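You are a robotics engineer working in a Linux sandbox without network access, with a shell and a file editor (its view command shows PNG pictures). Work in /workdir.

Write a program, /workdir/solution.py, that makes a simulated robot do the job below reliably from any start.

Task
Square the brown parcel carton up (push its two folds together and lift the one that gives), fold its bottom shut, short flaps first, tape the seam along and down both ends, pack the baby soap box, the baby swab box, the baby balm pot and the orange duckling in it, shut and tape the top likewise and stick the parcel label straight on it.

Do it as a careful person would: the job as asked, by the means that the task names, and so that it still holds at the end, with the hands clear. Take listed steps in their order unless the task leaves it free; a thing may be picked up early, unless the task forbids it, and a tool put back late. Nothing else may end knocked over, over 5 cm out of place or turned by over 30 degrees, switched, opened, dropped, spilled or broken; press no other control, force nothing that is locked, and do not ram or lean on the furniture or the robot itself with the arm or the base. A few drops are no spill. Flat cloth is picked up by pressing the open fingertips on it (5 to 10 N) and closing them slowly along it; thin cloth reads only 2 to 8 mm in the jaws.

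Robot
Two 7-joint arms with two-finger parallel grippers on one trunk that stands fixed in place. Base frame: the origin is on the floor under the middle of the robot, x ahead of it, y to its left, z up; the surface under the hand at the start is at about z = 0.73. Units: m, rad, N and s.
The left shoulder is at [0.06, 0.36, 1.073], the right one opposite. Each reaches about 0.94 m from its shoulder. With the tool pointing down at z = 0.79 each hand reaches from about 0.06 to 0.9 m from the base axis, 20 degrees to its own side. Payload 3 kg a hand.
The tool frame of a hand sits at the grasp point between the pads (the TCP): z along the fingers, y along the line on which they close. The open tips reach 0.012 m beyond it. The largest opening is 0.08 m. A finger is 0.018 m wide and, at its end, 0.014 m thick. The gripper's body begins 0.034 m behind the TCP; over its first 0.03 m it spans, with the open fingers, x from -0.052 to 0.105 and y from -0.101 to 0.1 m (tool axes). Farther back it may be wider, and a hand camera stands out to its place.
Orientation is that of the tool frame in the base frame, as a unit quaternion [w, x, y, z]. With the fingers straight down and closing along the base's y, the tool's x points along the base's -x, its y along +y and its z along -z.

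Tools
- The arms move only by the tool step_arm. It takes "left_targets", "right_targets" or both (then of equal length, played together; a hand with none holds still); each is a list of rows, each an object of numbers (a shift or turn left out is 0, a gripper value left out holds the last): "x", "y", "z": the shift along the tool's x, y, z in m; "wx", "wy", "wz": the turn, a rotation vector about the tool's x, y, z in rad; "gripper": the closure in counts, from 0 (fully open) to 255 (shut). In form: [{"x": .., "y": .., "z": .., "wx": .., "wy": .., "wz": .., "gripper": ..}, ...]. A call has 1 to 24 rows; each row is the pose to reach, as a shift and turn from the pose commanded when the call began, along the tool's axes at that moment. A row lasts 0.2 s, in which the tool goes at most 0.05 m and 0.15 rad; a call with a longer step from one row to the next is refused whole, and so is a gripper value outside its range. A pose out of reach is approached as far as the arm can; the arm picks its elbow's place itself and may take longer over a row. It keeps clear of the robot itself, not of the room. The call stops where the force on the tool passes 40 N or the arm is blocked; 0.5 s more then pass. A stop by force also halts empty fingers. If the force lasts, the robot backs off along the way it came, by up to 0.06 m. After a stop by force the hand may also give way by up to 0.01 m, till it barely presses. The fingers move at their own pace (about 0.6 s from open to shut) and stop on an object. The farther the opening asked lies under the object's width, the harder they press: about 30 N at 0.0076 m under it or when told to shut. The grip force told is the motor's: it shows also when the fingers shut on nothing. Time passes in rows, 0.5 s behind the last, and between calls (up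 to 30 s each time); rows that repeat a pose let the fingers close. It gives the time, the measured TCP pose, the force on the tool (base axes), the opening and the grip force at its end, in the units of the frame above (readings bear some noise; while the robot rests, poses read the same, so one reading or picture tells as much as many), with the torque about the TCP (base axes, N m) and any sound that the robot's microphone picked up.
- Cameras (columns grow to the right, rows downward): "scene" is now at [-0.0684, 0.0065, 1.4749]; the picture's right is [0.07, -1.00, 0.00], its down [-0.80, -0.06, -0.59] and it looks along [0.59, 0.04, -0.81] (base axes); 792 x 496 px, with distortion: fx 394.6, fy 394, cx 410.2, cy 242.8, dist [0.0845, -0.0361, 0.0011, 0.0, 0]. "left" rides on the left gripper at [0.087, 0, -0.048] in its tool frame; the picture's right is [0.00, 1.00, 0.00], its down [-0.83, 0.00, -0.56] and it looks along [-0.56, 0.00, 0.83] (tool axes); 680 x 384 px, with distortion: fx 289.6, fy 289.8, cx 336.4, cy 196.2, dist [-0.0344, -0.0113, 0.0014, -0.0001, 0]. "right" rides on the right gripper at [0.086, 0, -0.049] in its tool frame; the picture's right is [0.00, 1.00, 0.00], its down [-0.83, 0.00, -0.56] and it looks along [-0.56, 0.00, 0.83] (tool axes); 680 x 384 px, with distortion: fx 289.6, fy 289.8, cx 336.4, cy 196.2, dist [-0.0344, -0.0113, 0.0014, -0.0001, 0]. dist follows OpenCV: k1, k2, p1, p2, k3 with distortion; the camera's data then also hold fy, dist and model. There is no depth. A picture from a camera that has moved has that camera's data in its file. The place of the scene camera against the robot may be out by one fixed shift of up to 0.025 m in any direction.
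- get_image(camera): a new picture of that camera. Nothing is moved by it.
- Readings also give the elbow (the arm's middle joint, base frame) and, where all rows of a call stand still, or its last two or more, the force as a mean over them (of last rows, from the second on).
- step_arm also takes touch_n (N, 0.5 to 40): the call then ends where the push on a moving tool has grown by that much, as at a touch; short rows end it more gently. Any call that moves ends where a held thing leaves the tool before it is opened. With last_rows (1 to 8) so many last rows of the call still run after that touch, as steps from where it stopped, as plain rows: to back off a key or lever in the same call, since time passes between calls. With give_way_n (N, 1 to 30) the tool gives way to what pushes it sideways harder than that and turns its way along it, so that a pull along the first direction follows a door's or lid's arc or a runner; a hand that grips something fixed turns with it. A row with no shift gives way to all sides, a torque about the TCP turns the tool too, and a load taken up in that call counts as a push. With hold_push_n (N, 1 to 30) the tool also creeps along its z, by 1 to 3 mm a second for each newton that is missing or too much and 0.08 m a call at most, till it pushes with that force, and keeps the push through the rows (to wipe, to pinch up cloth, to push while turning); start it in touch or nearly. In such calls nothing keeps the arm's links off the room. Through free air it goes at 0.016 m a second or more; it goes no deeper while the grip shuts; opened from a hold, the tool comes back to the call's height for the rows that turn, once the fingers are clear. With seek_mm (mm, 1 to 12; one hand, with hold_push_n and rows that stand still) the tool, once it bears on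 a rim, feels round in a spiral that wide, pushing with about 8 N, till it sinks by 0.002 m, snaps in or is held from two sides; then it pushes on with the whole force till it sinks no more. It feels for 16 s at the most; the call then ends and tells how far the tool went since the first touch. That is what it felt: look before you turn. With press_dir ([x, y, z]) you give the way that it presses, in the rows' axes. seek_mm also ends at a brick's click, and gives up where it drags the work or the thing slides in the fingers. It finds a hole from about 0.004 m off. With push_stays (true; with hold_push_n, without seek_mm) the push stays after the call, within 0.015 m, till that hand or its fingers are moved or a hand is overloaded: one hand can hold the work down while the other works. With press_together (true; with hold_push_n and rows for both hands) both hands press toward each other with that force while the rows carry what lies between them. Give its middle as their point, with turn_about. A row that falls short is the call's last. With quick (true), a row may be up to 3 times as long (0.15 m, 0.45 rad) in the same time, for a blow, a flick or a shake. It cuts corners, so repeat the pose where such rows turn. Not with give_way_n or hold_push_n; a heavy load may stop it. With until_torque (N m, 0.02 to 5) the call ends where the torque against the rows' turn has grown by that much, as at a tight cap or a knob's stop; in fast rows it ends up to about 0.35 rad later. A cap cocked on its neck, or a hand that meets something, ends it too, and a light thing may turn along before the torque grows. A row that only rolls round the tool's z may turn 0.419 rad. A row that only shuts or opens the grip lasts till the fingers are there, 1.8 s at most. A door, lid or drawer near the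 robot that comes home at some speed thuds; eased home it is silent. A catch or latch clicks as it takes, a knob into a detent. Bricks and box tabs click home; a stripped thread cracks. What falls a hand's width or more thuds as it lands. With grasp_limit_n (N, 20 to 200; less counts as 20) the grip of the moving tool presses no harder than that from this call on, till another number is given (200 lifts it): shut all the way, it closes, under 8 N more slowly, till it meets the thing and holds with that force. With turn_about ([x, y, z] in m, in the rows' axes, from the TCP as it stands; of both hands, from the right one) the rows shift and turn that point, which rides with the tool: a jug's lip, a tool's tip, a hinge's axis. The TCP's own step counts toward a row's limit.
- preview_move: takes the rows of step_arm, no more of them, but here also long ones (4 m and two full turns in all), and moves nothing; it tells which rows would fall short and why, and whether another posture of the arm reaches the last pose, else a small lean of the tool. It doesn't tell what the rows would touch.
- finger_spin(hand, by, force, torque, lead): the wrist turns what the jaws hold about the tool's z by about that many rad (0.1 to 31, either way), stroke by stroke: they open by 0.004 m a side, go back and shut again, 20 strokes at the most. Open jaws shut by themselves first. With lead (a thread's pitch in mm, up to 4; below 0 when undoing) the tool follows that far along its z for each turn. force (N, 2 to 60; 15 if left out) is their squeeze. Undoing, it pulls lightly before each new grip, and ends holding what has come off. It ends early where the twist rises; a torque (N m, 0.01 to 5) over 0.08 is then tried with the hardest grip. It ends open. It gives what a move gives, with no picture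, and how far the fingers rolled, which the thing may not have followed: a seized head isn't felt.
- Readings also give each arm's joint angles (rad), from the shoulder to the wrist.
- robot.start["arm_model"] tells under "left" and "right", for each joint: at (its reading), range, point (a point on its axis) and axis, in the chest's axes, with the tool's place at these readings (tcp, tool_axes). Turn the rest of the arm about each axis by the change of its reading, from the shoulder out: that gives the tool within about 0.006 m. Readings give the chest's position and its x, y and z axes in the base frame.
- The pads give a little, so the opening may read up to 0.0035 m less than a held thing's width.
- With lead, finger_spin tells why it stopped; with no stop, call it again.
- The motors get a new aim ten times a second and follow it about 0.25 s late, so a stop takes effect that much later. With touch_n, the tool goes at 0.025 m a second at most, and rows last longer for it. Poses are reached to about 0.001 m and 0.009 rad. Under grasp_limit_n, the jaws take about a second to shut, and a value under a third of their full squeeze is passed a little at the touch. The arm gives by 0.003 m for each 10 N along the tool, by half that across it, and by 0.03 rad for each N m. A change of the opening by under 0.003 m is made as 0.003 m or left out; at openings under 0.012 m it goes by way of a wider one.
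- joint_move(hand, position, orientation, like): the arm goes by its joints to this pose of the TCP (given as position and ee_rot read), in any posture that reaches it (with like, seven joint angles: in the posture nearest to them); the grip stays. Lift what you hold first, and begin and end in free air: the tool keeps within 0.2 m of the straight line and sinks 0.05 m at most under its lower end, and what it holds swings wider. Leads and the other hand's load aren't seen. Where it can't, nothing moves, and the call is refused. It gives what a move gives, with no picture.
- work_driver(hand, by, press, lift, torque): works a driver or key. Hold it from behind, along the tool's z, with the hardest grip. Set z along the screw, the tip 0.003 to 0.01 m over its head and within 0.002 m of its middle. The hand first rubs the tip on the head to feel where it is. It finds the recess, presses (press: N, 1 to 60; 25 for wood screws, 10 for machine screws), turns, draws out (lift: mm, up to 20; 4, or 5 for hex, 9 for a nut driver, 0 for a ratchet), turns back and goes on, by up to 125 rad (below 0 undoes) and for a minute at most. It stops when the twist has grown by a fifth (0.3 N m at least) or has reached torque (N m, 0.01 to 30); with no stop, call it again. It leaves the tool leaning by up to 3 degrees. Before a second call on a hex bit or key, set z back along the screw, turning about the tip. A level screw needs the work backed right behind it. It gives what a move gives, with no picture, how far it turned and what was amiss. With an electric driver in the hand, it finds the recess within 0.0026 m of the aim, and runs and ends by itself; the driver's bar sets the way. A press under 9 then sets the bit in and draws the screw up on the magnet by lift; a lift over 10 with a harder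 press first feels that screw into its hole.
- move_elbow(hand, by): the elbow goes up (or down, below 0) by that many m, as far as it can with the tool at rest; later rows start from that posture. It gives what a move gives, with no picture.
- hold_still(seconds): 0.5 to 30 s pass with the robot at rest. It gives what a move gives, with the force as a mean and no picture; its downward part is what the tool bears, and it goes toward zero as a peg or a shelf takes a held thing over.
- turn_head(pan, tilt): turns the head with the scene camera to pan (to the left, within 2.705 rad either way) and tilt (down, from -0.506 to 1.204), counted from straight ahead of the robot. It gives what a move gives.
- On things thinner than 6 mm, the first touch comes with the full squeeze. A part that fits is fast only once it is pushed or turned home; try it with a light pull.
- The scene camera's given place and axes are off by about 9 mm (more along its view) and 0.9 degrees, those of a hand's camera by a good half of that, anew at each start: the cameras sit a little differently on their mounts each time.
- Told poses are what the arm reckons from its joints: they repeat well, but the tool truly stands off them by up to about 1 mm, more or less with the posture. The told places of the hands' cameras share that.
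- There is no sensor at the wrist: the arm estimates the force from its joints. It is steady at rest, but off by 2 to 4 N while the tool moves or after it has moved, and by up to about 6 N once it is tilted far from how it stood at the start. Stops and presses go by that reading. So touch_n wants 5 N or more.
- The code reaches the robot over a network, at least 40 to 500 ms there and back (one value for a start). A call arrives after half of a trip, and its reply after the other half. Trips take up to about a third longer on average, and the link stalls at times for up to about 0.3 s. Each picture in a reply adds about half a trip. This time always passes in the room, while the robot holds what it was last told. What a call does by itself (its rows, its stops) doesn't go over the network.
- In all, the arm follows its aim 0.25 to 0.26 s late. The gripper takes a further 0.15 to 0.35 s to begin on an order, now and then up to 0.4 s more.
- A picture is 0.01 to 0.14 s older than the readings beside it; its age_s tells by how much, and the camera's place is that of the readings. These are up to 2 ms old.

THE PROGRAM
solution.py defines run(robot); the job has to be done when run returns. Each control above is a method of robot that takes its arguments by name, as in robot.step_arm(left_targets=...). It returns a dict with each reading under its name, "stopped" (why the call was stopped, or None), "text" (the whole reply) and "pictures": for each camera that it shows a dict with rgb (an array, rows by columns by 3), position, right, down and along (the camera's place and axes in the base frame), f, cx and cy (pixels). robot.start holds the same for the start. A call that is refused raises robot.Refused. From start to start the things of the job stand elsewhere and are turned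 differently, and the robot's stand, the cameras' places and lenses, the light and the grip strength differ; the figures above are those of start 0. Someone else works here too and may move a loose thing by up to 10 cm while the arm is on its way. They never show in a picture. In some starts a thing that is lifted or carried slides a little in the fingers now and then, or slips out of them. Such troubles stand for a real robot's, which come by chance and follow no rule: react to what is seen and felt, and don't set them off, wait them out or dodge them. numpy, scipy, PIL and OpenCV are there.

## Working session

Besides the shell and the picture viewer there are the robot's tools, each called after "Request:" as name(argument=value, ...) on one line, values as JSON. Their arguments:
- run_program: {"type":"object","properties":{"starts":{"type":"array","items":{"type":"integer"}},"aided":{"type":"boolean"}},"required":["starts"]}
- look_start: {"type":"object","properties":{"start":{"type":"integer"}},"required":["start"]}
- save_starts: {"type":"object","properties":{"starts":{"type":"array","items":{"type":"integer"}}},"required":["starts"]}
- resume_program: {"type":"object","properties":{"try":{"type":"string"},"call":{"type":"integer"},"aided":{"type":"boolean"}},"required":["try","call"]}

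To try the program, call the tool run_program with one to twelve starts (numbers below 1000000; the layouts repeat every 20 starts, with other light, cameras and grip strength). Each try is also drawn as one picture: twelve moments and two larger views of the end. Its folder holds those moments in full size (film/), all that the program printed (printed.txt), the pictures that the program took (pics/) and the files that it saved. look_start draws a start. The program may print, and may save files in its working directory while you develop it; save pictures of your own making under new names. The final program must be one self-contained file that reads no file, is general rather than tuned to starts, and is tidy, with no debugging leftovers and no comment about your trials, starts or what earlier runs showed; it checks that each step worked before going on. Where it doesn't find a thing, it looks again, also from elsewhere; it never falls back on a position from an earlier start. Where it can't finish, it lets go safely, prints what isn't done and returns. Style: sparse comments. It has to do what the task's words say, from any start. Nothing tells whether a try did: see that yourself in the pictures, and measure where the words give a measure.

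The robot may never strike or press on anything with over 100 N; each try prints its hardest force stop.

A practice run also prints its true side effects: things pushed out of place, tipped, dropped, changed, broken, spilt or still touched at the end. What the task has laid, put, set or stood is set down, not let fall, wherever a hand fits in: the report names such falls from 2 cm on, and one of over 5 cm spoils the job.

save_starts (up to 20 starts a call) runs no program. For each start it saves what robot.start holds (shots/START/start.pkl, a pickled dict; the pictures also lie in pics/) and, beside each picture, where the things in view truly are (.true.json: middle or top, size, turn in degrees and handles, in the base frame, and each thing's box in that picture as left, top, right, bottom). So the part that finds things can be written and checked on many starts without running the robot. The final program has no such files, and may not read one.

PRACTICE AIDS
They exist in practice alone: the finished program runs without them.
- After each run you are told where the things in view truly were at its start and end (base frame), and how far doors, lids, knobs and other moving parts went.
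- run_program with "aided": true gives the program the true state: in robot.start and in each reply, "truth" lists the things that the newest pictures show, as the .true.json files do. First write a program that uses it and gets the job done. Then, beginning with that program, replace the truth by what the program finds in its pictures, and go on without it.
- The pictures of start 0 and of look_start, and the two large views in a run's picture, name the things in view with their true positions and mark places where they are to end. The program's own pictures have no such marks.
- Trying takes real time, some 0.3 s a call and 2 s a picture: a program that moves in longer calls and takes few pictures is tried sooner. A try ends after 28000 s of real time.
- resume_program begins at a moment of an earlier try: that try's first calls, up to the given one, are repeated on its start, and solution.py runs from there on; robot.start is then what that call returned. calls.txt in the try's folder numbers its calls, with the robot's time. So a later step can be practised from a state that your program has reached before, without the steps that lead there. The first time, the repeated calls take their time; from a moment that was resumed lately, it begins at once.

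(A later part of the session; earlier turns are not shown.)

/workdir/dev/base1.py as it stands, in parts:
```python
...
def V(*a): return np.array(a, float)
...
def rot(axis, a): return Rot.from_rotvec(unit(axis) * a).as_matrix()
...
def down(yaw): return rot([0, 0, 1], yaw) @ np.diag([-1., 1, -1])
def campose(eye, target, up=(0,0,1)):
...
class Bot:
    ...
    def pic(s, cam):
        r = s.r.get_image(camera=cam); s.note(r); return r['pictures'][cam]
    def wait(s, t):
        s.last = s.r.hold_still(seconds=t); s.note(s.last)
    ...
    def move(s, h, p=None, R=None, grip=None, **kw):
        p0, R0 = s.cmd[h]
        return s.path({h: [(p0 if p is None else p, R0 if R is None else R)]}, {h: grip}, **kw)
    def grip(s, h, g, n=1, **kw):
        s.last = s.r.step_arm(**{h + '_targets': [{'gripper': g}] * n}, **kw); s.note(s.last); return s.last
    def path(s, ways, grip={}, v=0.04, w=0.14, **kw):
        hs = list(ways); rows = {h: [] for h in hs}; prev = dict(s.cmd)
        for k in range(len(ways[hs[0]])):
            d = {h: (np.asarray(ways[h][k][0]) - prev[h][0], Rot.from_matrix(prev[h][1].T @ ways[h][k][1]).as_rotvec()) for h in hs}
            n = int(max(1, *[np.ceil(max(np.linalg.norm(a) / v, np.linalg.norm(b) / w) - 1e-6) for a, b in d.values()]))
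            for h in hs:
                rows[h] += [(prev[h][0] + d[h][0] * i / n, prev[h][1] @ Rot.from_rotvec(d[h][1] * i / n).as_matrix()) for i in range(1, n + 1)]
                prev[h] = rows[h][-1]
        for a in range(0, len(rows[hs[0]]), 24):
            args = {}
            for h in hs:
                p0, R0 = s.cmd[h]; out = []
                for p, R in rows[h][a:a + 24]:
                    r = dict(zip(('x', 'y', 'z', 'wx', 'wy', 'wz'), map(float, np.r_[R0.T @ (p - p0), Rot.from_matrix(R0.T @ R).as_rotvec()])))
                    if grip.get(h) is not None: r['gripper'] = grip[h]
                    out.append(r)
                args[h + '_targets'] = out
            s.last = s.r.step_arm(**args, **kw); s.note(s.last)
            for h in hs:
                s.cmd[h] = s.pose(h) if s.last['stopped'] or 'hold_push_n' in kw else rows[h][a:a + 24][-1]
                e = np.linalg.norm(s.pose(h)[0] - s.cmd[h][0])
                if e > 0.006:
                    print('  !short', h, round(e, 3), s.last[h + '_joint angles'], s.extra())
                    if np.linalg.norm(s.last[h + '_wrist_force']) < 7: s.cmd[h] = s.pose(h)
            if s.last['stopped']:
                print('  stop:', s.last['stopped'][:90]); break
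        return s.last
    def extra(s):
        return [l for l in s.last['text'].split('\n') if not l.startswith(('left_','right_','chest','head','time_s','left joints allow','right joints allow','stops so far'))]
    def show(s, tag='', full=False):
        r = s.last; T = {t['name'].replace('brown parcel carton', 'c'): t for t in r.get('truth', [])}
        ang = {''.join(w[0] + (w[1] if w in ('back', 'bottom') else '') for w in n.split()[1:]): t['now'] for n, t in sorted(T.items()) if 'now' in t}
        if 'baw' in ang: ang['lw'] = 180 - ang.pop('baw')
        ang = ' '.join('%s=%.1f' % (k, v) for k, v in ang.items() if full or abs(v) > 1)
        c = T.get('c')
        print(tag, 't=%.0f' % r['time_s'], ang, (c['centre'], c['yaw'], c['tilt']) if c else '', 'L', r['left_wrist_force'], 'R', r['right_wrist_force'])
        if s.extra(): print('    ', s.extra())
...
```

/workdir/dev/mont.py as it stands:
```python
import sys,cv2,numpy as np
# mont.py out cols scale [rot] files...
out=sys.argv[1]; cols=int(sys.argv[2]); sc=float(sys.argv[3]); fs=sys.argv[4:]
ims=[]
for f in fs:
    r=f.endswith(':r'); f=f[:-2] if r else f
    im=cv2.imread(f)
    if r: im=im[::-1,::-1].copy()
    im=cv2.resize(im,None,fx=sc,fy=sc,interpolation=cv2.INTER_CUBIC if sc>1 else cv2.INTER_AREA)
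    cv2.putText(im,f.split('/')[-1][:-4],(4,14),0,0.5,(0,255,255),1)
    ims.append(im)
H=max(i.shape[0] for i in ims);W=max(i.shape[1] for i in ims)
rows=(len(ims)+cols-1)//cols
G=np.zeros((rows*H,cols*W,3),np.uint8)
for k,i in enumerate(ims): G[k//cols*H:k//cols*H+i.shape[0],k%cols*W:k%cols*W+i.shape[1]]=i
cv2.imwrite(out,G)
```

```bash
cd /workdir; grep -v short runs/010_start19/printed.txt | head -20; tail -8 runs/010_start19/calls.txt; cd dev; cat > e3.py <<'EOF'
def run(robot):
    b = Bot(robot)
    y=-0.112; x0=0.391; xf=x0+0.36
    b.path({'left':[(V(x0-0.03,y,0.9),down(0))],'right':[(V(xf+0.02,y,0.9),down(0))]},{'left':255,'right':255})
    b.pic('scene')
    tl,tr=-5,-10
    RL=down(0)@rot(Y,tl*D); RR=down(0)@rot(Y,tr*D)
    zl=0.7432+abs(tl)*0.00015; zr=0.7432+abs(tr)*0.00015
    b.path({'left':[(V(x0-0.025,y,zl),RL),(V(x0-0.012,y,zl),RL)],'right':[(V(xf+0.025,y,zr),RR),(V(xf+0.012,y,zr),RR)]},v=0.03)
    dx=0.003
    b.path({'right':[(V(xf+dx,y,zr),RR)],'left':[(V(x0-dx,y,zl),RL)]},v=0.003); b.show('%.3f'%dx)
    def at(a,sq): return V(xf+0.009-sq-0.15*(1-np.cos(a*D)),y,zr+0.15*(np.sin(a*D)-np.sin(2*D))-0.01*np.sin(a*D)),RR
    for a in (3,4,5,6,8,10,14,18,24,30):
        b.path({'right':[at(a,0.006)]},v=0.004); b.show('a%d'%a)
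    RL=down(0)@rot(Y,-30*D)
    b.path({'right':[at(30,0.0)]},v=0.004); b.show('relax')
    b.path({'left':[(V(x0-0.02,y,zl),b.cmd['left'][1])]},v=0.004); b.show('relax left')
    b.wait(2); b.show('w')
    b.pic('scene')
EOF
sed -i 's/if e > 0.006:/if e > 0.005 + 0.0005 * np.linalg.norm(s.last[h + "_wrist_force"]):/' base1.py
cat base1.py e3.py > ../solution.py
```

```text
ready t=8 lw=2.0 ([0.496, -0.112, 0.732], 0.0, 0) L [-1.1, -0.8, -1.7] R [0.8, -1.8, 1.9]
0.010 t=9 lw=2.0 ([0.496, -0.112, 0.732], 0.0, 0) L [0.9, 0.0, -1.4] R [1.0, -2.7, 2.3]
0.009 t=10 lw=2.0 ([0.496, -0.112, 0.732], 0.0, 0) L [0.7, 0.1, -1.4] R [1.6, -2.7, 2.7]
0.008 t=11 lw=2.0 ([0.496, -0.112, 0.732], 0.0, 0) L [-1.3, -0.4, -1.0] R [3.3, -2.8, 1.8]
0.007 t=12 lw=2.0 ([0.496, -0.112, 0.732], 0.0, 0) L [-4.9, 0.6, -0.1] R [6.4, -2.8, 1.5]
0.006 t=13 lw=2.0 ([0.496, -0.113, 0.732], 0.0, 0) L [-5.4, -0.4, -0.4] R [7.6, -2.9, 0.9]
0.005 t=14 lw=2.0 ([0.496, -0.113, 0.732], 0.0, 0) L [-8.0, 0.1, 0.0] R [9.5, -2.9, 1.2]
0.004 t=15 lw=2.0 ([0.496, -0.113, 0.732], 0.0, 0) L [-11.7, 0.3, 1.0] R [11.6, -2.9, 1.1]
0.003 t=16 lw=2.0 ([0.496, -0.113, 0.732], 0.0, 0) L [-13.9, 0.3, 1.2] R [14.3, -2.9, 0.4]
0.002 t=17 lw=2.0 ([0.496, -0.113, 0.732], 0.0, 0) L [-16.1, 0.7, 1.8] R [17.6, -2.8, 0.0]
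0.001 t=18 lw=2.0 ([0.496, -0.113, 0.733], 0.0, 1) L [-18.3, 0.7, 2.0] R [19.7, -1.4, -0.5]
0.000 t=19 lw=2.1 ([0.496, -0.113, 0.733], 0.0, 0) L [-20.9, 0.8, 2.4] R [22.9, -1.5, -0.4]
-0.001 t=20 lw=3.3 ([0.496, -0.113, 0.732], 0.0, 0) L [-22.8, 1.6, 3.7] R [22.3, -1.7, -0.2]
-0.002 t=21 lw=3.6 ([0.496, -0.114, 0.732], 0.0, 0) L [-24.3, 0.5, 3.5] R [24.8, -1.1, 0.7]
-0.003 t=22 lw=3.7 ([0.496, -0.114, 0.732], 0.0, 0) L [-27.2, 1.9, 4.4] R [26.6, -0.7, 0.6]
-0.004 t=23 lw=4.1 ([0.496, -0.114, 0.732], 0.0, 0) L [-29.4, 2.3, 4.8] R [29.7, -1.3, 1.5]
ready t=26 lw=2.0 ([0.497, -0.112, 0.732], 0.0, 0) L [0.5, -3.3, -4.1] R [0.1, -1.8, -0.2]
0.010 t=28 lw=2.0 ([0.497, -0.112, 0.732], 0.0, 0) L [0.9, -3.3, -3.3] R [1.0, -0.9, 0.9]
0.009 t=28 lw=2.0 ([0.496, -0.112, 0.732], 0.0, 0) L [0.3, -2.7, -3.2] R [1.8, -2.0, 0.1]
0.008 t=30 lw=2.0 ([0.497, -0.112, 0.732], 0.0, 0) L [-2.1, -2.8, -2.9] R [4.9, -1.0, -0.4]
30 35.6 s step_arm
31 36.6 s step_arm
32 37.6 s step_arm
33 38.6 s step_arm
34 39.6 s step_arm
35 40.5 s step_arm
36 41.5 s step_arm
37 42.0 s get_image
```

Request:
run_program(starts=[19], aided=true)

```text
start 19: the program ran to its end; ended at 26 s after 18 calls; force stops 0; side effects: none; picture: runs/011_start19/film.png
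truly, at the start (base frame, m): brown parcel carton middle [0.496, -0.112, 0.732], turned 0.0 degrees; baby soap box middle [0.394, 0.339, 0.754], turned 5.0 degrees; brown parcel carton inside top [0.496, -0.162, 0.808], turned 0.0 degrees; baby swab box middle [0.516, 0.272, 0.759], turned 15.0 degrees; baby balm pot middle [0.411, 0.252, 0.758], turned -79.0 degrees; orange duckling middle [0.5, 0.359, 0.761], turned -149.0 degrees; parcel label middle [0.673, 0.147, 0.805], turned -67.0 degrees; brown parcel carton left bottom flap middle [0.466, -0.202, 0.738], turned to 0.0 degrees (shut 90.0, open 0.0); brown parcel carton left wall middle [0.465, -0.112, 0.738], turned to 2.0 degrees (shut 90.0, open 0.0); brown parcel carton front bottom flap middle [0.496, -0.206, 0.732], turned to 0.0 degrees (shut 90.0, open 0.0); brown parcel carton back bottom flap middle [0.646, -0.206, 0.741], turned to 0.0 degrees (shut 90.0, open 0.0); brown parcel carton back wall middle [0.645, -0.112, 0.741], turned to 178.0 degrees (shut 90.0, open 0.0); brown parcel carton left top flap middle [0.465, -0.022, 0.738], turned to 0.0 degrees (shut 90.0, open 0.0); gift board middle [0.457, 0.307, 0.734], turned -79.0 degrees; brown parcel carton front top flap middle [0.495, -0.018, 0.732], turned to 0.0 degrees (shut 90.0, open 0.0); blue tape gun middle [0.467, -0.401, 0.759], turned -7.0 degrees
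truly, at the end (base frame, m): baby soap box middle [0.394, 0.339, 0.754], turned 5.0 degrees; brown parcel carton inside top [0.487, -0.161, 0.808], turned 0.0 degrees; baby swab box middle [0.516, 0.272, 0.759], turned 15.0 degrees; baby balm pot middle [0.411, 0.252, 0.758], turned -79.0 degrees; orange duckling middle [0.5, 0.359, 0.761], turned -149.0 degrees; parcel label middle [0.673, 0.147, 0.805], turned -67.0 degrees; brown parcel carton left wall middle [0.456, -0.111, 0.745], turned to 7.1 degrees (shut 90.0, open 0.0); brown parcel carton back wall middle [0.636, -0.111, 0.754], turned to 172.9 degrees (shut 90.0, open 0.0); brown parcel carton left bottom flap middle [0.456, -0.201, 0.745], turned to 0.0 degrees (shut 90.0, open 0.0); brown parcel carton left top flap middle [0.456, -0.021, 0.745], turned to 0.0 degrees (shut 90.0, open 0.0); brown parcel carton right top flap middle [0.667, -0.021, 0.741], turned to -0.0 degrees (shut 90.0, open 0.0); brown parcel carton front bottom flap middle [0.487, -0.205, 0.732], turned to 0.0 degrees (shut 90.0, open 0.0); brown parcel carton back bottom flap middle [0.636, -0.205, 0.754], turned to 0.0 degrees (shut 90.0, open 0.0); brown parcel carton front top flap middle [0.487, -0.017, 0.732], turned to 0.0 degrees (shut 90.0, open 0.0); brown parcel carton back top flap middle [0.636, -0.017, 0.754], turned to 0.0 degrees (shut 90.0, open 0.0); parcel leaflet middle [0.914, -0.15, 0.863], turned -98.0 degrees
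truly, parts that move: brown parcel carton left bottom flap turns from 90 (shut) to 0 (open) degrees: 0 at the start, 0 to 0 on the way, 0 at the end; brown parcel carton left wall turns from 90 (shut) to 0 (open) degrees: 2 at the start, 2 to 30.7 on the way, 7.1 at the end; brown parcel carton front bottom flap turns from 90 (shut) to 0 (open) degrees: 0 at the start, 0 to 0 on the way, 0 at the end; brown parcel carton back bottom flap turns from 90 (shut) to 0 (open) degrees: 0 at the start, 0 to 0 on the way, 0 at the end; brown parcel carton back wall turns from 90 (shut) to 0 (open) degrees: 178 at the start, 149.3 to 178 on the way, 172.9 at the end; brown parcel carton left top flap turns from 90 (shut) to 0 (open) degrees: 0 at the start, 0 to 0 on the way, 0 at the end; brown parcel carton front top flap turns from 90 (shut) to 0 (open) degrees: 0 at the start, 0 to 0 on the way, 0 at the end; brown parcel carton right top flap turns from 90 (shut) to 0 (open) degrees: -0 at the start, -0 to -0 on the way, -0 at the end
0.003 t=8 lw=2.0 ([0.496, -0.112, 0.733], 0.0, 1) L [-14.0, -2.1, -1.1] R [15.2, -1.1, 0.2]
a3 t=9 lw=2.0 ([0.496, -0.112, 0.733], 0.0, 1) L [-14.6, -1.9, -0.7] R [15.6, -0.7, 0.0]
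a4 t=10 lw=2.0 ([0.496, -0.112, 0.734], 0.0, 1) L [-14.7, -1.7, -0.8] R [15.8, -0.5, 1.2]
a5 t=11 lw=2.0 ([0.496, -0.112, 0.735], 0.0, 2) L [-16.2, -1.4, -0.9] R [16.0, -0.4, 0.2]
a6 t=12 lw=2.0 ([0.496, -0.112, 0.736], 0.0, 2) L [-16.4, -1.2, -0.1] R [15.7, -0.6, -0.1]
a8 t=13 lw=2.0 ([0.496, -0.112, 0.737], 0.0, 3) L [-16.4, -1.5, -0.7] R [16.4, -0.7, 0.2]
a10 t=14 lw=2.0 ([0.495, -0.112, 0.739], 0.0, 4) L [-16.6, -1.6, -1.2] R [17.5, -1.4, 0.5]
a14 t=16 lw=2.0 ([0.495, -0.112, 0.741], 0.0, 5) L [-17.7, -1.7, -0.9] R [20.0, -1.4, 1.8]
a18 t=17 lw=14.5 ([0.495, -0.112, 0.735], 0.0, 2) L [-15.9, -2.5, -2.2] R [15.3, -1.5, 1.7]
a24 t=18 lw=24.5 ([0.496, -0.112, 0.732], 0.0, 0) L [-15.6, -2.3, -0.1] R [14.5, -2.0, 3.0]
a30 t=20 lw=30.7 ([0.497, -0.112, 0.732], 0.0, 0) L [-15.3, -2.2, -0.3] R [16.6, -1.0, 5.7]
relax t=21 lw=29.7 ([0.499, -0.112, 0.732], 0.0, 0) L [-10.4, -2.7, -1.4] R [9.7, -0.5, 4.0]
relax left t=23 lw=7.1 ([0.487, -0.111, 0.732], 0.0, 0) L [0.3, -2.1, -1.4] R [1.2, -0.8, 0.9]
w t=26 lw=7.1 ([0.487, -0.111, 0.732], 0.0, 0) L [0.6, -2.2, -1.4] R [1.2, -0.8, 1.0]
```

```bash
cd /workdir/dev; cat > e5.py <<'EOF'
GRIP=V(-0.195,0.033,0)
def gunpose(roller, tilt, yaw=0):
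    # tilt: handle angle from vertical toward the travel direction (-X)
    h=V(-np.sin(tilt),0,np.cos(tilt)); zg=-Y; xg=-h
    Rg=rot(Z,yaw)@np.column_stack([xg,np.cross(zg,xg),zg])
    return np.asarray(roller)+Rg@GRIP, Rg@np.diag([-1.,1,-1])
def run(robot):
    b = Bot(robot)
    c=V(0.467,-0.401,0.759); yaw=-7*D; Rg=rot(Z,yaw)
    roller=c+Rg@V(0.141,-0.05,0)
    p=roller+Rg@GRIP; R=down(yaw)
    b.move('right',p+V(0,0,0.12),R)
    b.move('right',p,R,v=0.03); b.wait(0.5); f0=np.array(b.last['right_wrist_force']); print(f0,b.last['right_wrist_torque'])
    b.grip('right',255,2); print(b.last['right_opening'],b.last['right_grip_force'])
    b.pic('right')
    b.move('right',p+V(0,0,0.15),R,v=0.02); b.wait(0.5); print(b.last['right_wrist_force'],b.last['right_wrist_torque'],b.last['right_opening'])
    b.pic('right'); print(b.T.get('blue tape gun'))
    b.move('right',V(0.45,-0.3,1.05),R)
    b.move('right',*gunpose(V(0.66,-0.112,0.85),20*D)); b.wait(0.5);print(b.last['right_wrist_force'],b.last['right_wrist_torque'],b.last['right_opening'],b.last['right_joint angles'])
    b.move('left',*campose(V(0.58,0.16,0.90),V(0.58,-0.11,0.79)))
    b.pic('right'); b.pic('left');  print(b.T.get('blue tape gun'))
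    def sh(t): print(t,b.last['right_wrist_force'],b.last['right_wrist_torque'],b.last['right_opening'],b.last['right_position'],b.extra(), [t['centre'] for t in b.last['truth'] if 'back wall' in t['name']])
    b.move('right',*gunpose(V(0.66,-0.112,0.77),20*D),v=0.02); sh('near')
    for z in (0.76,0.756,0.753,0.750,0.747):
        b.move('right',*gunpose(V(0.66,-0.112,z),20*D),v=0.02); sh(z)
        if b.last['right_wrist_force'][2]>5: break
    b.pic('left')
    for x in (0.65,0.64,0.62,0.60,0.57):
        b.move('right',*gunpose(V(x,-0.112,z),20*D),v=0.005); sh(x)
    b.pic('left'); b.pic('scene')
EOF
cat base1.py e5.py > ../solution.py
```

```text
(no output)
```

Request:
run_program(starts=[19], aided=true)

```text
start 19: the program ran to its end; ended at 38 s after 28 calls; force stops 0; side effects: pc gun is still touched; picture: runs/012_start19/film.png
truly, at the start (base frame, m): brown parcel carton middle [0.496, -0.112, 0.732], turned 0.0 degrees; baby soap box middle [0.394, 0.339, 0.754], turned 5.0 degrees; brown parcel carton inside top [0.496, -0.162, 0.808], turned 0.0 degrees; baby swab box middle [0.516, 0.272, 0.759], turned 15.0 degrees; baby balm pot middle [0.411, 0.252, 0.758], turned -79.0 degrees; orange duckling middle [0.5, 0.359, 0.761], turned -149.0 degrees; parcel label middle [0.673, 0.147, 0.805], turned -67.0 degrees; brown parcel carton left bottom flap middle [0.466, -0.202, 0.738], turned to 0.0 degrees (shut 90.0, open 0.0); brown parcel carton left wall middle [0.465, -0.112, 0.738], turned to 2.0 degrees (shut 90.0, open 0.0); brown parcel carton front bottom flap middle [0.496, -0.206, 0.732], turned to 0.0 degrees (shut 90.0, open 0.0); brown parcel carton back bottom flap middle [0.646, -0.206, 0.741],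 turned to 0.0 degrees (shut 90.0, open 0.0); brown parcel carton back wall middle [0.645, -0.112, 0.741], turned to 178.0 degrees (shut 90.0, open 0.0); brown parcel carton left top flap middle [0.465, -0.022, 0.738], turned to 0.0 degrees (shut 90.0, open 0.0); gift board middle [0.457, 0.307, 0.734], turned -79.0 degrees; brown parcel carton front top flap middle [0.495, -0.018, 0.732], turned to 0.0 degrees (shut 90.0, open 0.0); blue tape gun middle [0.467, -0.401, 0.759], turned -7.0 degrees
truly, at the end (base frame, m): brown parcel carton middle [0.496, -0.112, 0.732], turned 0.0 degrees; baby soap box middle [0.394, 0.339, 0.754], turned 5.0 degrees; brown parcel carton inside top [0.496, -0.162, 0.808], turned 0.0 degrees; baby swab box middle [0.516, 0.272, 0.759], turned 15.0 degrees; baby balm pot middle [0.411, 0.252, 0.758], turned -79.0 degrees; orange duckling middle [0.5, 0.359, 0.761], turned -149.0 degrees; parcel label middle [0.673, 0.147, 0.805], turned -67.0 degrees; blue tape gun middle [0.567, -0.084, 0.902], turned 59.0 degrees; brown parcel carton back top flap middle [0.645, -0.018, 0.741], turned to 0.0 degrees (shut 90.0, open 0.0); label feeder middle [0.696, 0.158, 0.767], turned -67.0 degrees; brown parcel carton front top flap middle [0.495, -0.018, 0.732], turned to 0.0 degrees (shut 90.0, open 0.0); brown parcel carton left wall middle [0.465, -0.112, 0.738], turned to 2.0 degrees (shut 90.0, open 0.0); brown parcel carton right top flap middle [0.675, -0.022, 0.734], turned to -0.0 degrees (shut 90.0, open 0.0); brown parcel carton left top flap middle [0.465, -0.022, 0.738], turned to 0.0 degrees (shut 90.0, open 0.0); brown parcel carton back wall middle [0.645, -0.112, 0.741], turned to 178.0 degrees (shut 90.0, open 0.0); brown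 parcel carton left bottom flap middle [0.466, -0.202, 0.738], turned to 0.0 degrees (shut 90.0, open 0.0)
truly, parts that move: brown parcel carton left bottom flap turns from 90 (shut) to 0 (open) degrees: 0 at the start, 0 to 0 on the way, 0 at the end; brown parcel carton left wall turns from 90 (shut) to 0 (open) degrees: 2 at the start, 2 to 2 on the way, 2 at the end; brown parcel carton front bottom flap turns from 90 (shut) to 0 (open) degrees: 0 at the start, 0 to 0 on the way, 0 at the end; brown parcel carton back bottom flap turns from 90 (shut) to 0 (open) degrees: 0 at the start, 0 to 0 on the way, 0 at the end; brown parcel carton back wall turns from 90 (shut) to 0 (open) degrees: 178 at the start, 178 to 178 on the way, 178 at the end; brown parcel carton left top flap turns from 90 (shut) to 0 (open) degrees: 0 at the start, 0 to 0 on the way, 0 at the end; brown parcel carton front top flap turns from 90 (shut) to 0 (open) degrees: 0 at the start, 0 to 0 on the way, 0 at the end; brown parcel carton right bottom flap turns from 90 (shut) to 0 (open) degrees: -0 at the start, -0 to -0 on the way, -0 at the end
[ 0.2 -1.1  0.9] [0.07, -0.02, 0.14]
0.0221 26.3
[-0.3, -0.9, -3.3] [0.03, 0.42, 0.02] 0.0221
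{'name': 'blue tape gun', 'centre': [0.461, -0.4, 0.881], 'size': [0.307, 0.125, 0.058], 'yaw': -7.0, 'tilt': 29, 'foot_top_z': [0.78, 0.982], 'handles': [[0.378, -0.407, 0.927]]}
[1.3, 2.6, 1.1] [-0.82, 0.12, 0.59] 0.0221 [0.192, 0.363, -0.122, 2.047, 1.656, 1.55, 0.382]
{'name': 'blue tape gun', 'centre': [0.657, -0.084, 1.005], 'size': [0.307, 0.125, 0.058], 'yaw': 58.0, 'tilt': 117, 'foot_top_z': [0.844, 1.165], 'handles': [[0.613, -0.129, 1.075]]}
near [0.9, 1.6, 2.1] [-0.99, 0.15, 0.42] 0.0221 [0.6242, -0.1122, 0.9642] [] [[0.645, -0.112, 0.741]]
0.76 [1.0, 3.2, 2.7] [-1.0, 0.26, 0.53] 0.0221 [0.6242, -0.1123, 0.9542] [] [[0.645, -0.112, 0.741]]
0.756 [0.8, 3.2, 2.0] [-0.93, 0.21, 0.48] 0.0221 [0.6241, -0.1121, 0.95] [] [[0.645, -0.112, 0.741]]
0.753 [1.6, 4.1, 2.2] [-0.95, 0.2, 0.57] 0.0221 [0.624, -0.1122, 0.9473] [] [[0.645, -0.112, 0.741]]
0.75 [1.1, 4.0, 2.1] [-0.94, 0.21, 0.52] 0.0221 [0.6241, -0.1123, 0.9445] [] [[0.645, -0.112, 0.741]]
0.747 [0.9, 3.5, 3.4] [-1.12, 0.18, 0.51] 0.0221 [0.6241, -0.1123, 0.9412] [] [[0.645, -0.112, 0.741]]
0.65 [2.7, 2.0, 0.7] [-0.82, 0.17, 0.61] 0.0221 [0.6145, -0.1115, 0.9417] [] [[0.645, -0.112, 0.741]]
0.64 [1.4, 3.7, 1.8] [-0.9, 0.17, 0.49] 0.0221 [0.605, -0.1117, 0.9412] [] [[0.645, -0.112, 0.741]]
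0.62 [2.0, 3.2, 1.9] [-0.84, 0.16, 0.59] 0.0221 [0.5843, -0.1122, 0.9412] [] [[0.645, -0.112, 0.741]]
0.6 [1.6, 2.5, 1.0] [-0.83, 0.18, 0.54] 0.0221 [0.5641, -0.1127, 0.9409] [] [[0.645, -0.112, 0.741]]
0.57 [3.1, 2.9, 2.3] [-0.93, 0.12, 0.73] 0.0221 [0.534, -0.1118, 0.9417] [] [[0.645, -0.112, 0.741]]
```

```bash
cd /workdir; cat > dev/m.sh <<'EOF'
#!/bin/bash
# m.sh cols scale [first last]: montage of latest run's pictures
R=$(ls -d /workdir/runs/* | tail -1)
F=$(ls $R/pics/*.png | grep -v '/000_' | sed -n "${3:-1},${4:-99}p" | sed -e 's/\(left\|right\).png/\1.png:r/')
python3 /workdir/dev/mont.py /tmp/a.png $1 $2 $F
EOF
chmod +x dev/m.sh; dev/m.sh 3 0.8
```

```text
(no output)
```

View /tmp/a.png

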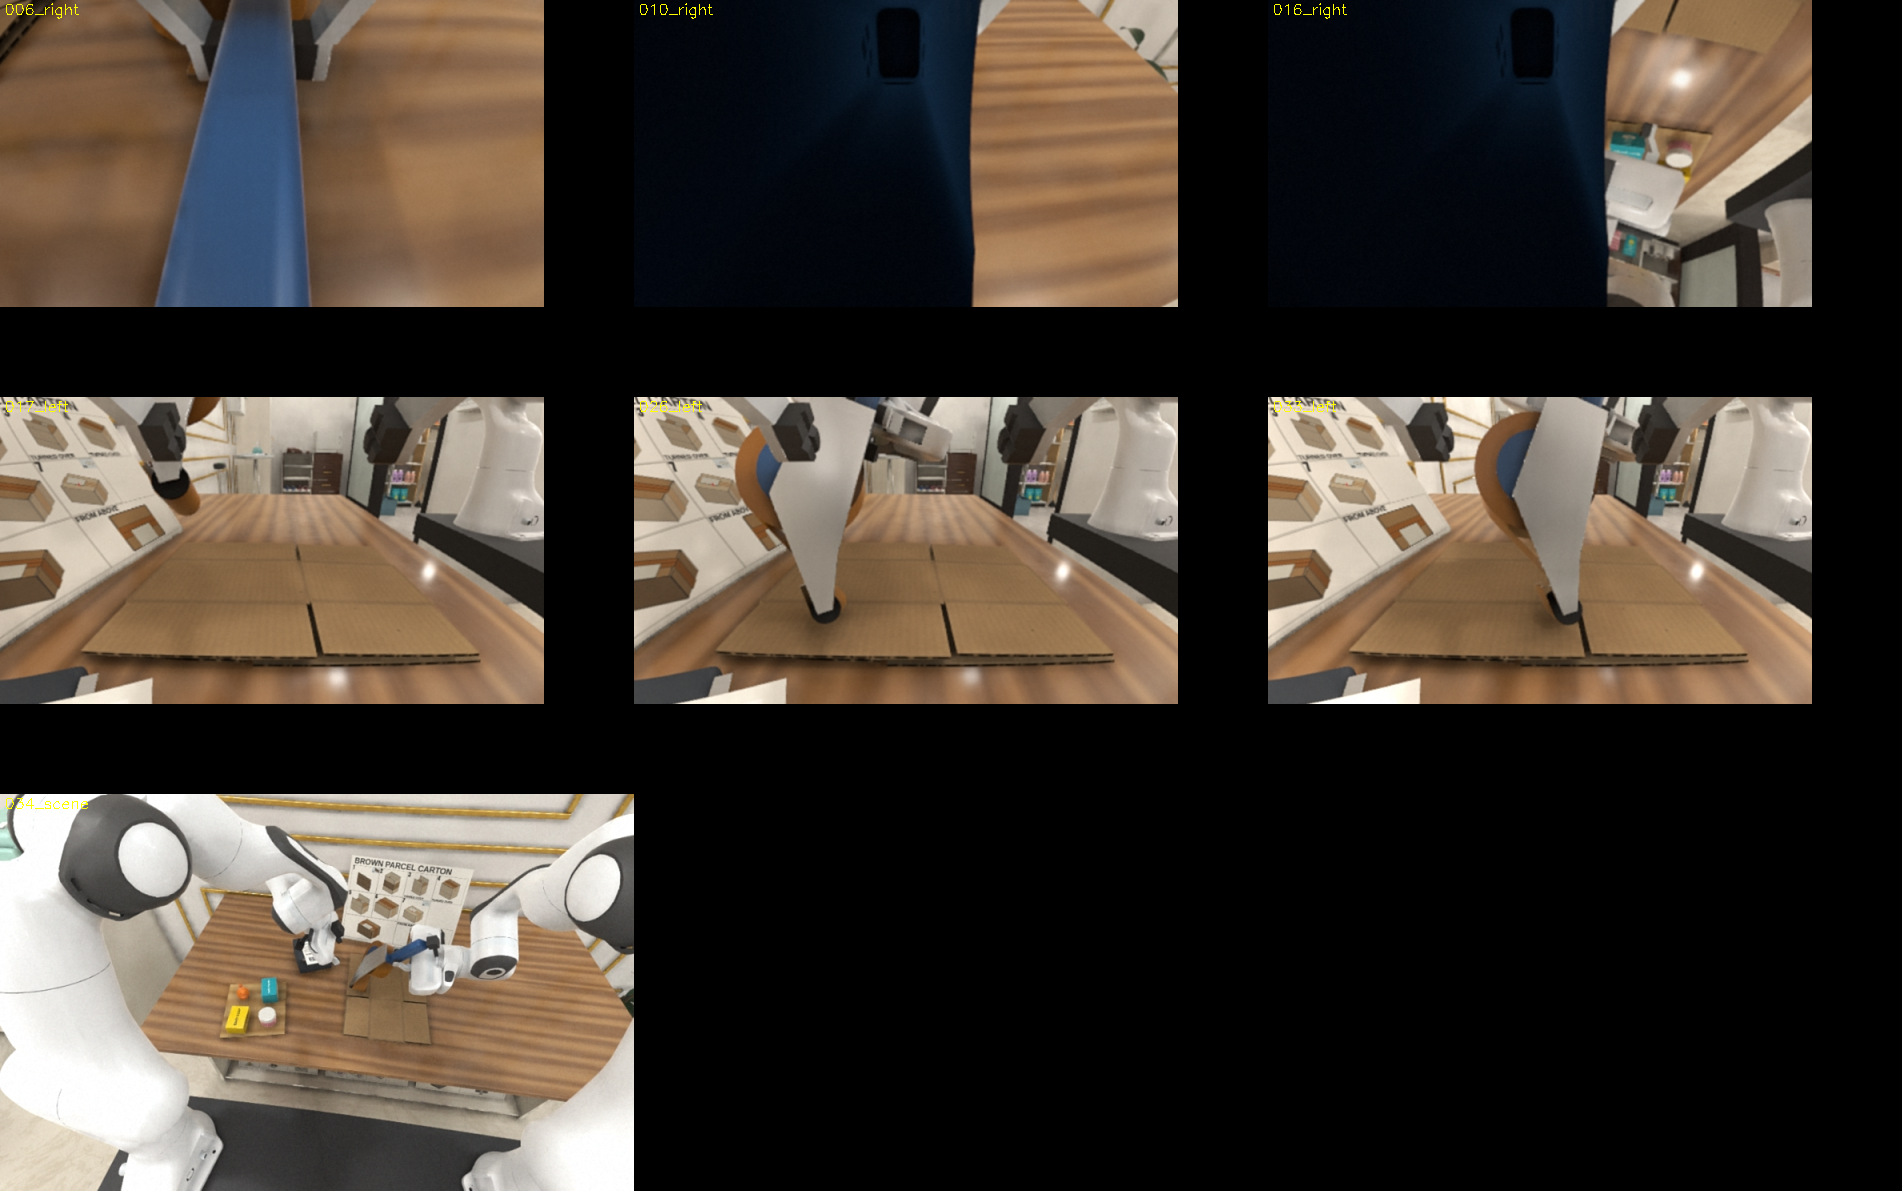

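```bash
cd /workdir/dev; cat > e5.py <<'EOF'
def run(robot):
    b = Bot(robot)
    def gun():
        return [t for t in b.last['truth'] if 'gun' in t['name']][0]
    b.move('right',V(0.35,-0.4,0.95),down(0)); b.pic('right'); b.wait(0.5)
    for gx,t,dz in ((-0.181,0,0),(-0.183,20,0),(-0.183,25,0),(-0.183,15,-0.006)):
        g=gun(); c=V(*g['centre']); yaw=g['yaw']*D; Rg=rot(Z,yaw)
        roller=c+Rg@V(0.141,-0.05,0)
        p=roller+Rg@V(gx,0.033,dz); R=down(yaw)@rot(Y,-t*D)
        b.move('right',p+V(0,0,0.08),R,grip=0)
        b.move('right',p,R,v=0.02); b.wait(0.5); f0=np.array(b.last['right_wrist_force']); print(gx,t,f0,b.last['right_wrist_torque'],gun())
        b.grip('right',255,2); print(b.last['right_opening'],b.last['right_grip_force'])
        b.move('right',p+V(0,0,0.10),R,v=0.01); b.wait(2); print(b.last['right_wrist_force'],b.last['right_wrist_torque'],b.last['right_opening'],b.last['right_position'])
        g=gun(); print('   ',g['centre'],g['tilt'],g['handles'],g['foot_top_z'])
        b.wait(10); g=gun(); print('   ',g['centre'],g['tilt'],g['handles'])
        b.move('right',p,R,v=0.01); b.grip('right',0)
        b.move('right',p+V(0,0,0.08),R)
EOF
cat base1.py e5.py > ../solution.py
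```

```text
(no output)
```

Request:
run_program(starts=[19], aided=true)

```text
start 19: the program ran to its end; ended at 119 s after 43 calls; force stops 0; side effects: none; picture: runs/013_start19/film.png
truly, at the start (base frame, m): brown parcel carton middle [0.496, -0.112, 0.732], turned 0.0 degrees; baby soap box middle [0.394, 0.339, 0.754], turned 5.0 degrees; brown parcel carton inside top [0.496, -0.162, 0.808], turned 0.0 degrees; baby swab box middle [0.516, 0.272, 0.759], turned 15.0 degrees; baby balm pot middle [0.411, 0.252, 0.758], turned -79.0 degrees; orange duckling middle [0.5, 0.359, 0.761], turned -149.0 degrees; parcel label middle [0.673, 0.147, 0.805], turned -67.0 degrees; brown parcel carton left bottom flap middle [0.466, -0.202, 0.738], turned to 0.0 degrees (shut 90.0, open 0.0); brown parcel carton left wall middle [0.465, -0.112, 0.738], turned to 2.0 degrees (shut 90.0, open 0.0); brown parcel carton front bottom flap middle [0.496, -0.206, 0.732], turned to 0.0 degrees (shut 90.0, open 0.0); brown parcel carton back bottom flap middle [0.646, -0.206, 0.741], turned to 0.0 degrees (shut 90.0, open 0.0); brown parcel carton back wall middle [0.645, -0.112, 0.741], turned to 178.0 degrees (shut 90.0, open 0.0); brown parcel carton left top flap middle [0.465, -0.022, 0.738], turned to 0.0 degrees (shut 90.0, open 0.0); gift board middle [0.457, 0.307, 0.734], turned -79.0 degrees; brown parcel carton front top flap middle [0.495, -0.018, 0.732], turned to 0.0 degrees (shut 90.0, open 0.0); blue tape gun middle [0.467, -0.401, 0.759], turned -7.0 degrees
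truly, at the end (base frame, m): brown parcel carton middle [0.496, -0.112, 0.732], turned 0.0 degrees; baby soap box middle [0.394, 0.339, 0.754], turned 5.0 degrees; brown parcel carton inside top [0.496, -0.162, 0.808], turned 0.0 degrees; baby swab box middle [0.516, 0.272, 0.759], turned 15.0 degrees; baby balm pot middle [0.411, 0.252, 0.758], turned -79.0 degrees; orange duckling middle [0.5, 0.359, 0.761], turned -149.0 degrees; parcel label middle [0.673, 0.147, 0.805], turned -67.0 degrees; blue tape gun middle [0.469, -0.401, 0.759], turned -7.0 degrees; brown parcel carton left bottom flap middle [0.466, -0.202, 0.738], turned to 0.0 degrees (shut 90.0, open 0.0); brown parcel carton front bottom flap middle [0.496, -0.206, 0.732], turned to 0.0 degrees (shut 90.0, open 0.0); brown parcel carton back bottom flap middle [0.646, -0.206, 0.741], turned to 0.0 degrees (shut 90.0, open 0.0); brown parcel carton left wall middle [0.465, -0.112, 0.738], turned to 2.0 degrees (shut 90.0, open 0.0); brown parcel carton right bottom flap middle [0.676, -0.202, 0.734], turned to -0.0 degrees (shut 90.0, open 0.0); gift board middle [0.457, 0.307, 0.734], turned -79.0 degrees; brown parcel carton back wall middle [0.645, -0.112, 0.741], turned to 178.0 degrees (shut 90.0, open 0.0); label feeder middle [0.696, 0.158, 0.767], turned -67.0 degrees
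truly, parts that move: brown parcel carton left bottom flap turns from 90 (shut) to 0 (open) degrees: 0 at the start, 0 to 0 on the way, 0 at the end; brown parcel carton left wall turns from 90 (shut) to 0 (open) degrees: 2 at the start, 2 to 2 on the way, 2 at the end; brown parcel carton front bottom flap turns from 90 (shut) to 0 (open) degrees: 0 at the start, 0 to 0 on the way, 0 at the end; brown parcel carton back bottom flap turns from 90 (shut) to 0 (open) degrees: 0 at the start, 0 to 0 on the way, 0 at the end; brown parcel carton back wall turns from 90 (shut) to 0 (open) degrees: 178 at the start, 178 to 178 on the way, 178 at the end; brown parcel carton left top flap turns from 90 (shut) to 0 (open) degrees: 0 at the start, 0 to 0 on the way, 0 at the end; brown parcel carton front top flap turns from 90 (shut) to 0 (open) degrees: 0 at the start, 0 to 0 on the way, 0 at the end; brown parcel carton right bottom flap turns from 90 (shut) to 0 (open) degrees: -0 at the start, -0 to -0 on the way, -0 at the end
-0.181 0 [ 0.1 -1.4  1.2] [0.05, 0.08, 0.14] {'name': 'blue tape gun', 'centre': [0.467, -0.401, 0.759], 'size': [0.307, 0.125, 0.058], 'yaw': -7.0, 'tilt': 0, 'foot_top_z': [0.73, 0.788], 'handles': [[0.372, -0.407, 0.759]]}
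0.0221 27.1
[-0.6, -1.1, -3.5] [0.12, 0.22, 0.08] 0.0221 [0.4252, -0.4139, 0.8589]
    [0.468, -0.402, 0.859] 0 [[0.373, -0.407, 0.859]] [0.83, 0.888]
    [0.468, -0.402, 0.859] 0 [[0.373, -0.407, 0.859]]
-0.183 20 [2.6 0.2 2.9] [-0.02, 0.46, 0.1] {'name': 'blue tape gun', 'centre': [0.468, -0.401, 0.76], 'size': [0.307, 0.125, 0.058], 'yaw': -7.0, 'tilt': 1, 'foot_top_z': [0.728, 0.791], 'handles': [[0.373, -0.407, 0.758]]}
0.0221 27.0
[1.3, 0.6, -3.2] [-0.09, 0.57, -0.04] 0.0221 [0.4243, -0.4132, 0.859]
    [0.468, -0.401, 0.859] 1 [[0.373, -0.407, 0.857]] [0.827, 0.892]
    [0.468, -0.401, 0.859] 1 [[0.373, -0.407, 0.857]]
  !short right 0.045 [-0.209, 0.319, 0.056, 2.967, 0.0, -0.578, -0.04] ['right hand out of reach, approached as far as the arm can: row 2 (row 2: joint 6 at its end (1 is at the shoulder); short by 0.005 m and 0.0 rad)']
-0.183 25 [ 1.4 -1.6 -0.2] [0.12, 0.19, 0.12] {'name': 'blue tape gun', 'centre': [0.469, -0.401, 0.759], 'size': [0.307, 0.125, 0.058], 'yaw': -7.0, 'tilt': 0, 'foot_top_z': [0.73, 0.788], 'handles': [[0.374, -0.407, 0.759]]}
0.0 21.2
[2.1, -1.0, 0.0] [0.14, 0.31, 0.13] 0.0 [0.4264, -0.4134, 0.8585]
    [0.469, -0.401, 0.759] 0 [[0.374, -0.407, 0.759]] [0.73, 0.788]
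    [0.469, -0.401, 0.759] 0 [[0.374, -0.407, 0.759]]
  !short right 0.048 [-0.087, 0.307, -0.079, 2.972, -0.066, -0.569, 0.035] ['right hand out of reach, approached as far as the arm can: row 6 (row 6: joint 6 at its end (1 is at the shoulder); short by 0.008 m and 0.0 rad)']
-0.183 15 [ 1.1 -0.8  0.9] [0.09, 0.14, 0.15] {'name': 'blue tape gun', 'centre': [0.469, -0.401, 0.759], 'size': [0.307, 0.125, 0.058], 'yaw': -7.0, 'tilt': 0, 'foot_top_z': [0.73, 0.788], 'handles': [[0.374, -0.407, 0.759]]}
0.0221 26.8
[1.9, -1.6, -3.2] [0.18, 0.53, 0.07] 0.0221 [0.4249, -0.4124, 0.8526]
    [0.469, -0.401, 0.859] 0 [[0.374, -0.406, 0.858]] [0.829, 0.888]
    [0.469, -0.401, 0.858] 0 [[0.374, -0.406, 0.858]]
```

```bash
cd /workdir/dev; cat > gun.py <<'EOF'
GRIP=V(-0.181,0.033,0); GT=10*D
RGT=np.diag([-1.,1,-1])@rot(Y,-GT)
def gunpose(roller, tilt, yaw=0):
    h=V(-np.sin(tilt),0,np.cos(tilt)); zg=-Y; xg=-h
    Rg=rot(Z,yaw)@np.column_stack([xg,np.cross(zg,xg),zg])
    return np.asarray(roller)+Rg@GRIP, Rg@RGT
def truth(b,name):
    l=[t for t in b.last['truth'] if t['name'].endswith(name)]
    return l[0] if l else None
EOF
cat > e5.py <<'EOF'
def run(robot):
    b = Bot(robot)
    c=V(0.467,-0.401,0.759); yaw=-7*D; Rg=rot(Z,yaw)
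    roller=c+Rg@V(0.141,-0.05,0)
    p=roller+Rg@GRIP; R=Rg@RGT
    b.move('right',p+V(0,0,0.12),R)
    b.move('right',p,R,v=0.03)
    b.grip('right',255,2); print(b.last['right_opening'],b.last['right_grip_force'])
    b.move('right',p+V(0,0,0.15),R,v=0.01)
    b.move('right',*gunpose(V(0.60,-0.112,0.85),0*D),v=0.02,w=0.07); b.wait(0.5);print(b.last['right_wrist_force'],b.last['right_wrist_torque'],b.last['right_opening'],b.last['right_joint angles'])
    b.move('left',*campose(V(0.62,0.14,0.90),V(0.62,-0.11,0.79)))
    b.pic('left');  b.wait(0.5); print(truth(b,'gun'))
    def sh(t): print(t,b.last['right_wrist_force'],b.last['right_wrist_torque'],b.last['right_opening'],b.last['right_position'],b.extra(), truth(b,'back wall')['centre'],truth(b,'gun')['centre'])
    b.move('right',*gunpose(V(0.72,-0.112,0.78),0*D),v=0.02); sh('near')
    for z in (0.76,0.756,0.753,0.750,0.747,0.744):
        b.move('right',*gunpose(V(0.72,-0.112,z),0*D),v=0.02); sh(z)
        if b.last['right_wrist_force'][2]>6: break
    b.pic('left')
    for x in (0.71,0.70,0.68,0.66,0.63):
        b.move('right',*gunpose(V(x,-0.112,z),0*D),v=0.005); sh(x)
    b.pic('left'); b.pic('scene')
EOF
cat base1.py gun.py e5.py > ../solution.py
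```

```text
(no output)
```

Request:
run_program(starts=[19], aided=true)

```text
start 19: the program ran to its end; ended at 39 s after 23 calls; force stops 0; side effects: pc gun is still touched; picture: runs/014_start19/film.png
truly, at the start (base frame, m): brown parcel carton middle [0.496, -0.112, 0.732], turned 0.0 degrees; baby soap box middle [0.394, 0.339, 0.754], turned 5.0 degrees; brown parcel carton inside top [0.496, -0.162, 0.808], turned 0.0 degrees; baby swab box middle [0.516, 0.272, 0.759], turned 15.0 degrees; baby balm pot middle [0.411, 0.252, 0.758], turned -79.0 degrees; orange duckling middle [0.5, 0.359, 0.761], turned -149.0 degrees; parcel label middle [0.673, 0.147, 0.805], turned -67.0 degrees; brown parcel carton left bottom flap middle [0.466, -0.202, 0.738], turned to 0.0 degrees (shut 90.0, open 0.0); brown parcel carton left wall middle [0.465, -0.112, 0.738], turned to 2.0 degrees (shut 90.0, open 0.0); brown parcel carton front bottom flap middle [0.496, -0.206, 0.732], turned to 0.0 degrees (shut 90.0, open 0.0); brown parcel carton back bottom flap middle [0.646, -0.206, 0.741], turned to 0.0 degrees (shut 90.0, open 0.0); brown parcel carton back wall middle [0.645, -0.112, 0.741], turned to 178.0 degrees (shut 90.0, open 0.0); brown parcel carton left top flap middle [0.465, -0.022, 0.738], turned to 0.0 degrees (shut 90.0, open 0.0); gift board middle [0.457, 0.307, 0.734], turned -79.0 degrees; brown parcel carton front top flap middle [0.495, -0.018, 0.732], turned to 0.0 degrees (shut 90.0, open 0.0); blue tape gun middle [0.467, -0.401, 0.759], turned -7.0 degrees
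truly, at the end (base frame, m): brown parcel carton middle [0.496, -0.112, 0.735], turned 0.0 degrees; baby soap box middle [0.394, 0.339, 0.754], turned 5.0 degrees; brown parcel carton inside top [0.498, -0.162, 0.812], turned 0.0 degrees; baby swab box middle [0.516, 0.272, 0.759], turned 15.0 degrees; baby balm pot middle [0.411, 0.252, 0.758], turned -79.0 degrees; orange duckling middle [0.5, 0.359, 0.761], turned -149.0 degrees; parcel label middle [0.673, 0.147, 0.805], turned -67.0 degrees; blue tape gun middle [0.682, -0.113, 0.895], turned -1.0 degrees; brown parcel carton back top flap middle [0.646, -0.018, 0.739], turned to 0.0 degrees (shut 90.0, open 0.0); brown parcel carton right top flap middle [0.676, -0.022, 0.732], turned to 0.0 degrees (shut 90.0, open 0.0); brown parcel carton back wall middle [0.646, -0.112, 0.739], turned to 178.0 degrees (shut 90.0, open 0.0); label feeder middle [0.696, 0.158, 0.767], turned -67.0 degrees; brown parcel carton back bottom flap middle [0.646, -0.206, 0.739], turned to 0.0 degrees (shut 90.0, open 0.0); brown parcel carton front top flap middle [0.496, -0.018, 0.735], turned to 0.0 degrees (shut 90.0, open 0.0); brown parcel carton left top flap middle [0.466, -0.022, 0.743], turned to 0.0 degrees (shut 90.0, open 0.0); brown parcel carton left wall middle [0.466, -0.112, 0.743], turned to 2.0 degrees (shut 90.0, open 0.0)
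truly, parts that move: brown parcel carton left bottom flap turns from 90 (shut) to 0 (open) degrees: 0 at the start, 0 to 0 on the way, 0 at the end; brown parcel carton left wall turns from 90 (shut) to 0 (open) degrees: 2 at the start, 2 to 2 on the way, 2 at the end; brown parcel carton front bottom flap turns from 90 (shut) to 0 (open) degrees: 0 at the start, 0 to 0 on the way, 0 at the end; brown parcel carton back bottom flap turns from 90 (shut) to 0 (open) degrees: 0 at the start, 0 to 0 on the way, 0 at the end; brown parcel carton back wall turns from 90 (shut) to 0 (open) degrees: 178 at the start, 178 to 178 on the way, 178 at the end; brown parcel carton left top flap turns from 90 (shut) to 0 (open) degrees: 0 at the start, 0 to 0 on the way, 0 at the end; brown parcel carton front top flap turns from 90 (shut) to 0 (open) degrees: 0 at the start, 0 to 0 on the way, 0 at the end; brown parcel carton back top flap turns from 90 (shut) to 0 (open) degrees: 0 at the start, 0 to 0 on the way, 0 at the end
0.0221 27.4
[1.3, 1.3, 1.6] [-0.74, -0.04, 0.51] 0.0221 [0.433, 0.367, -0.361, 2.016, 1.602, 1.473, 0.792]
{'name': 'blue tape gun', 'centre': [0.65, -0.112, 0.99], 'size': [0.307, 0.125, 0.058], 'yaw': 53.0, 'tilt': 90, 'foot_top_z': [0.837, 1.144], 'handles': [[0.633, -0.112, 1.084]]}
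near [0.6, 2.2, 1.6] [-0.74, 0.08, 0.38] 0.0221 [0.7533, -0.1125, 0.961] [] [0.645, -0.112, 0.741] [0.771, -0.113, 0.921]
0.76 [2.2, 1.6, 2.0] [-0.79, 0.04, 0.62] 0.0221 [0.7529, -0.1117, 0.9411] [] [0.645, -0.112, 0.741] [0.77, -0.112, 0.901]
0.756 [1.4, 3.0, 1.5] [-0.75, 0.03, 0.56] 0.0221 [0.753, -0.1118, 0.9368] [] [0.645, -0.112, 0.741] [0.77, -0.112, 0.897]
0.753 [1.7, 2.0, 1.6] [-0.68, 0.06, 0.62] 0.0221 [0.7529, -0.1115, 0.9336] [] [0.646, -0.112, 0.74] [0.77, -0.112, 0.893]
0.75 [2.1, 1.5, 6.2] [-0.79, 0.1, 0.63] 0.0221 [0.7533, -0.1114, 0.9324] [] [0.646, -0.112, 0.739] [0.771, -0.112, 0.892]
0.71 [2.8, 3.2, 8.2] [-0.69, 0.18, 0.56] 0.0221 [0.7431, -0.1121, 0.9327] [] [0.646, -0.112, 0.739] [0.761, -0.112, 0.892]
0.7 [2.6, 3.0, 8.8] [-0.74, 0.13, 0.5] 0.0221 [0.7333, -0.1127, 0.9329] [] [0.646, -0.112, 0.739] [0.751, -0.113, 0.893]
0.68 [3.5, 1.7, 10.0] [-0.62, 0.14, 0.57] 0.0221 [0.7134, -0.1123, 0.9336] [] [0.646, -0.112, 0.739] [0.731, -0.113, 0.893]
0.66 [3.3, 2.0, 13.1] [-0.74, 0.27, 0.51] 0.0221 [0.6934, -0.1122, 0.9345] [] [0.646, -0.112, 0.739] [0.711, -0.113, 0.894]
0.63 [4.4, 2.7, 15.8] [-0.8, 0.21, 0.59] 0.0221 [0.6644, -0.1127, 0.9354] [] [0.646, -0.112, 0.739] [0.682, -0.113, 0.895]
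```

```bash
cd /workdir; dev/m.sh 2 1
```

```text
(no output)
```

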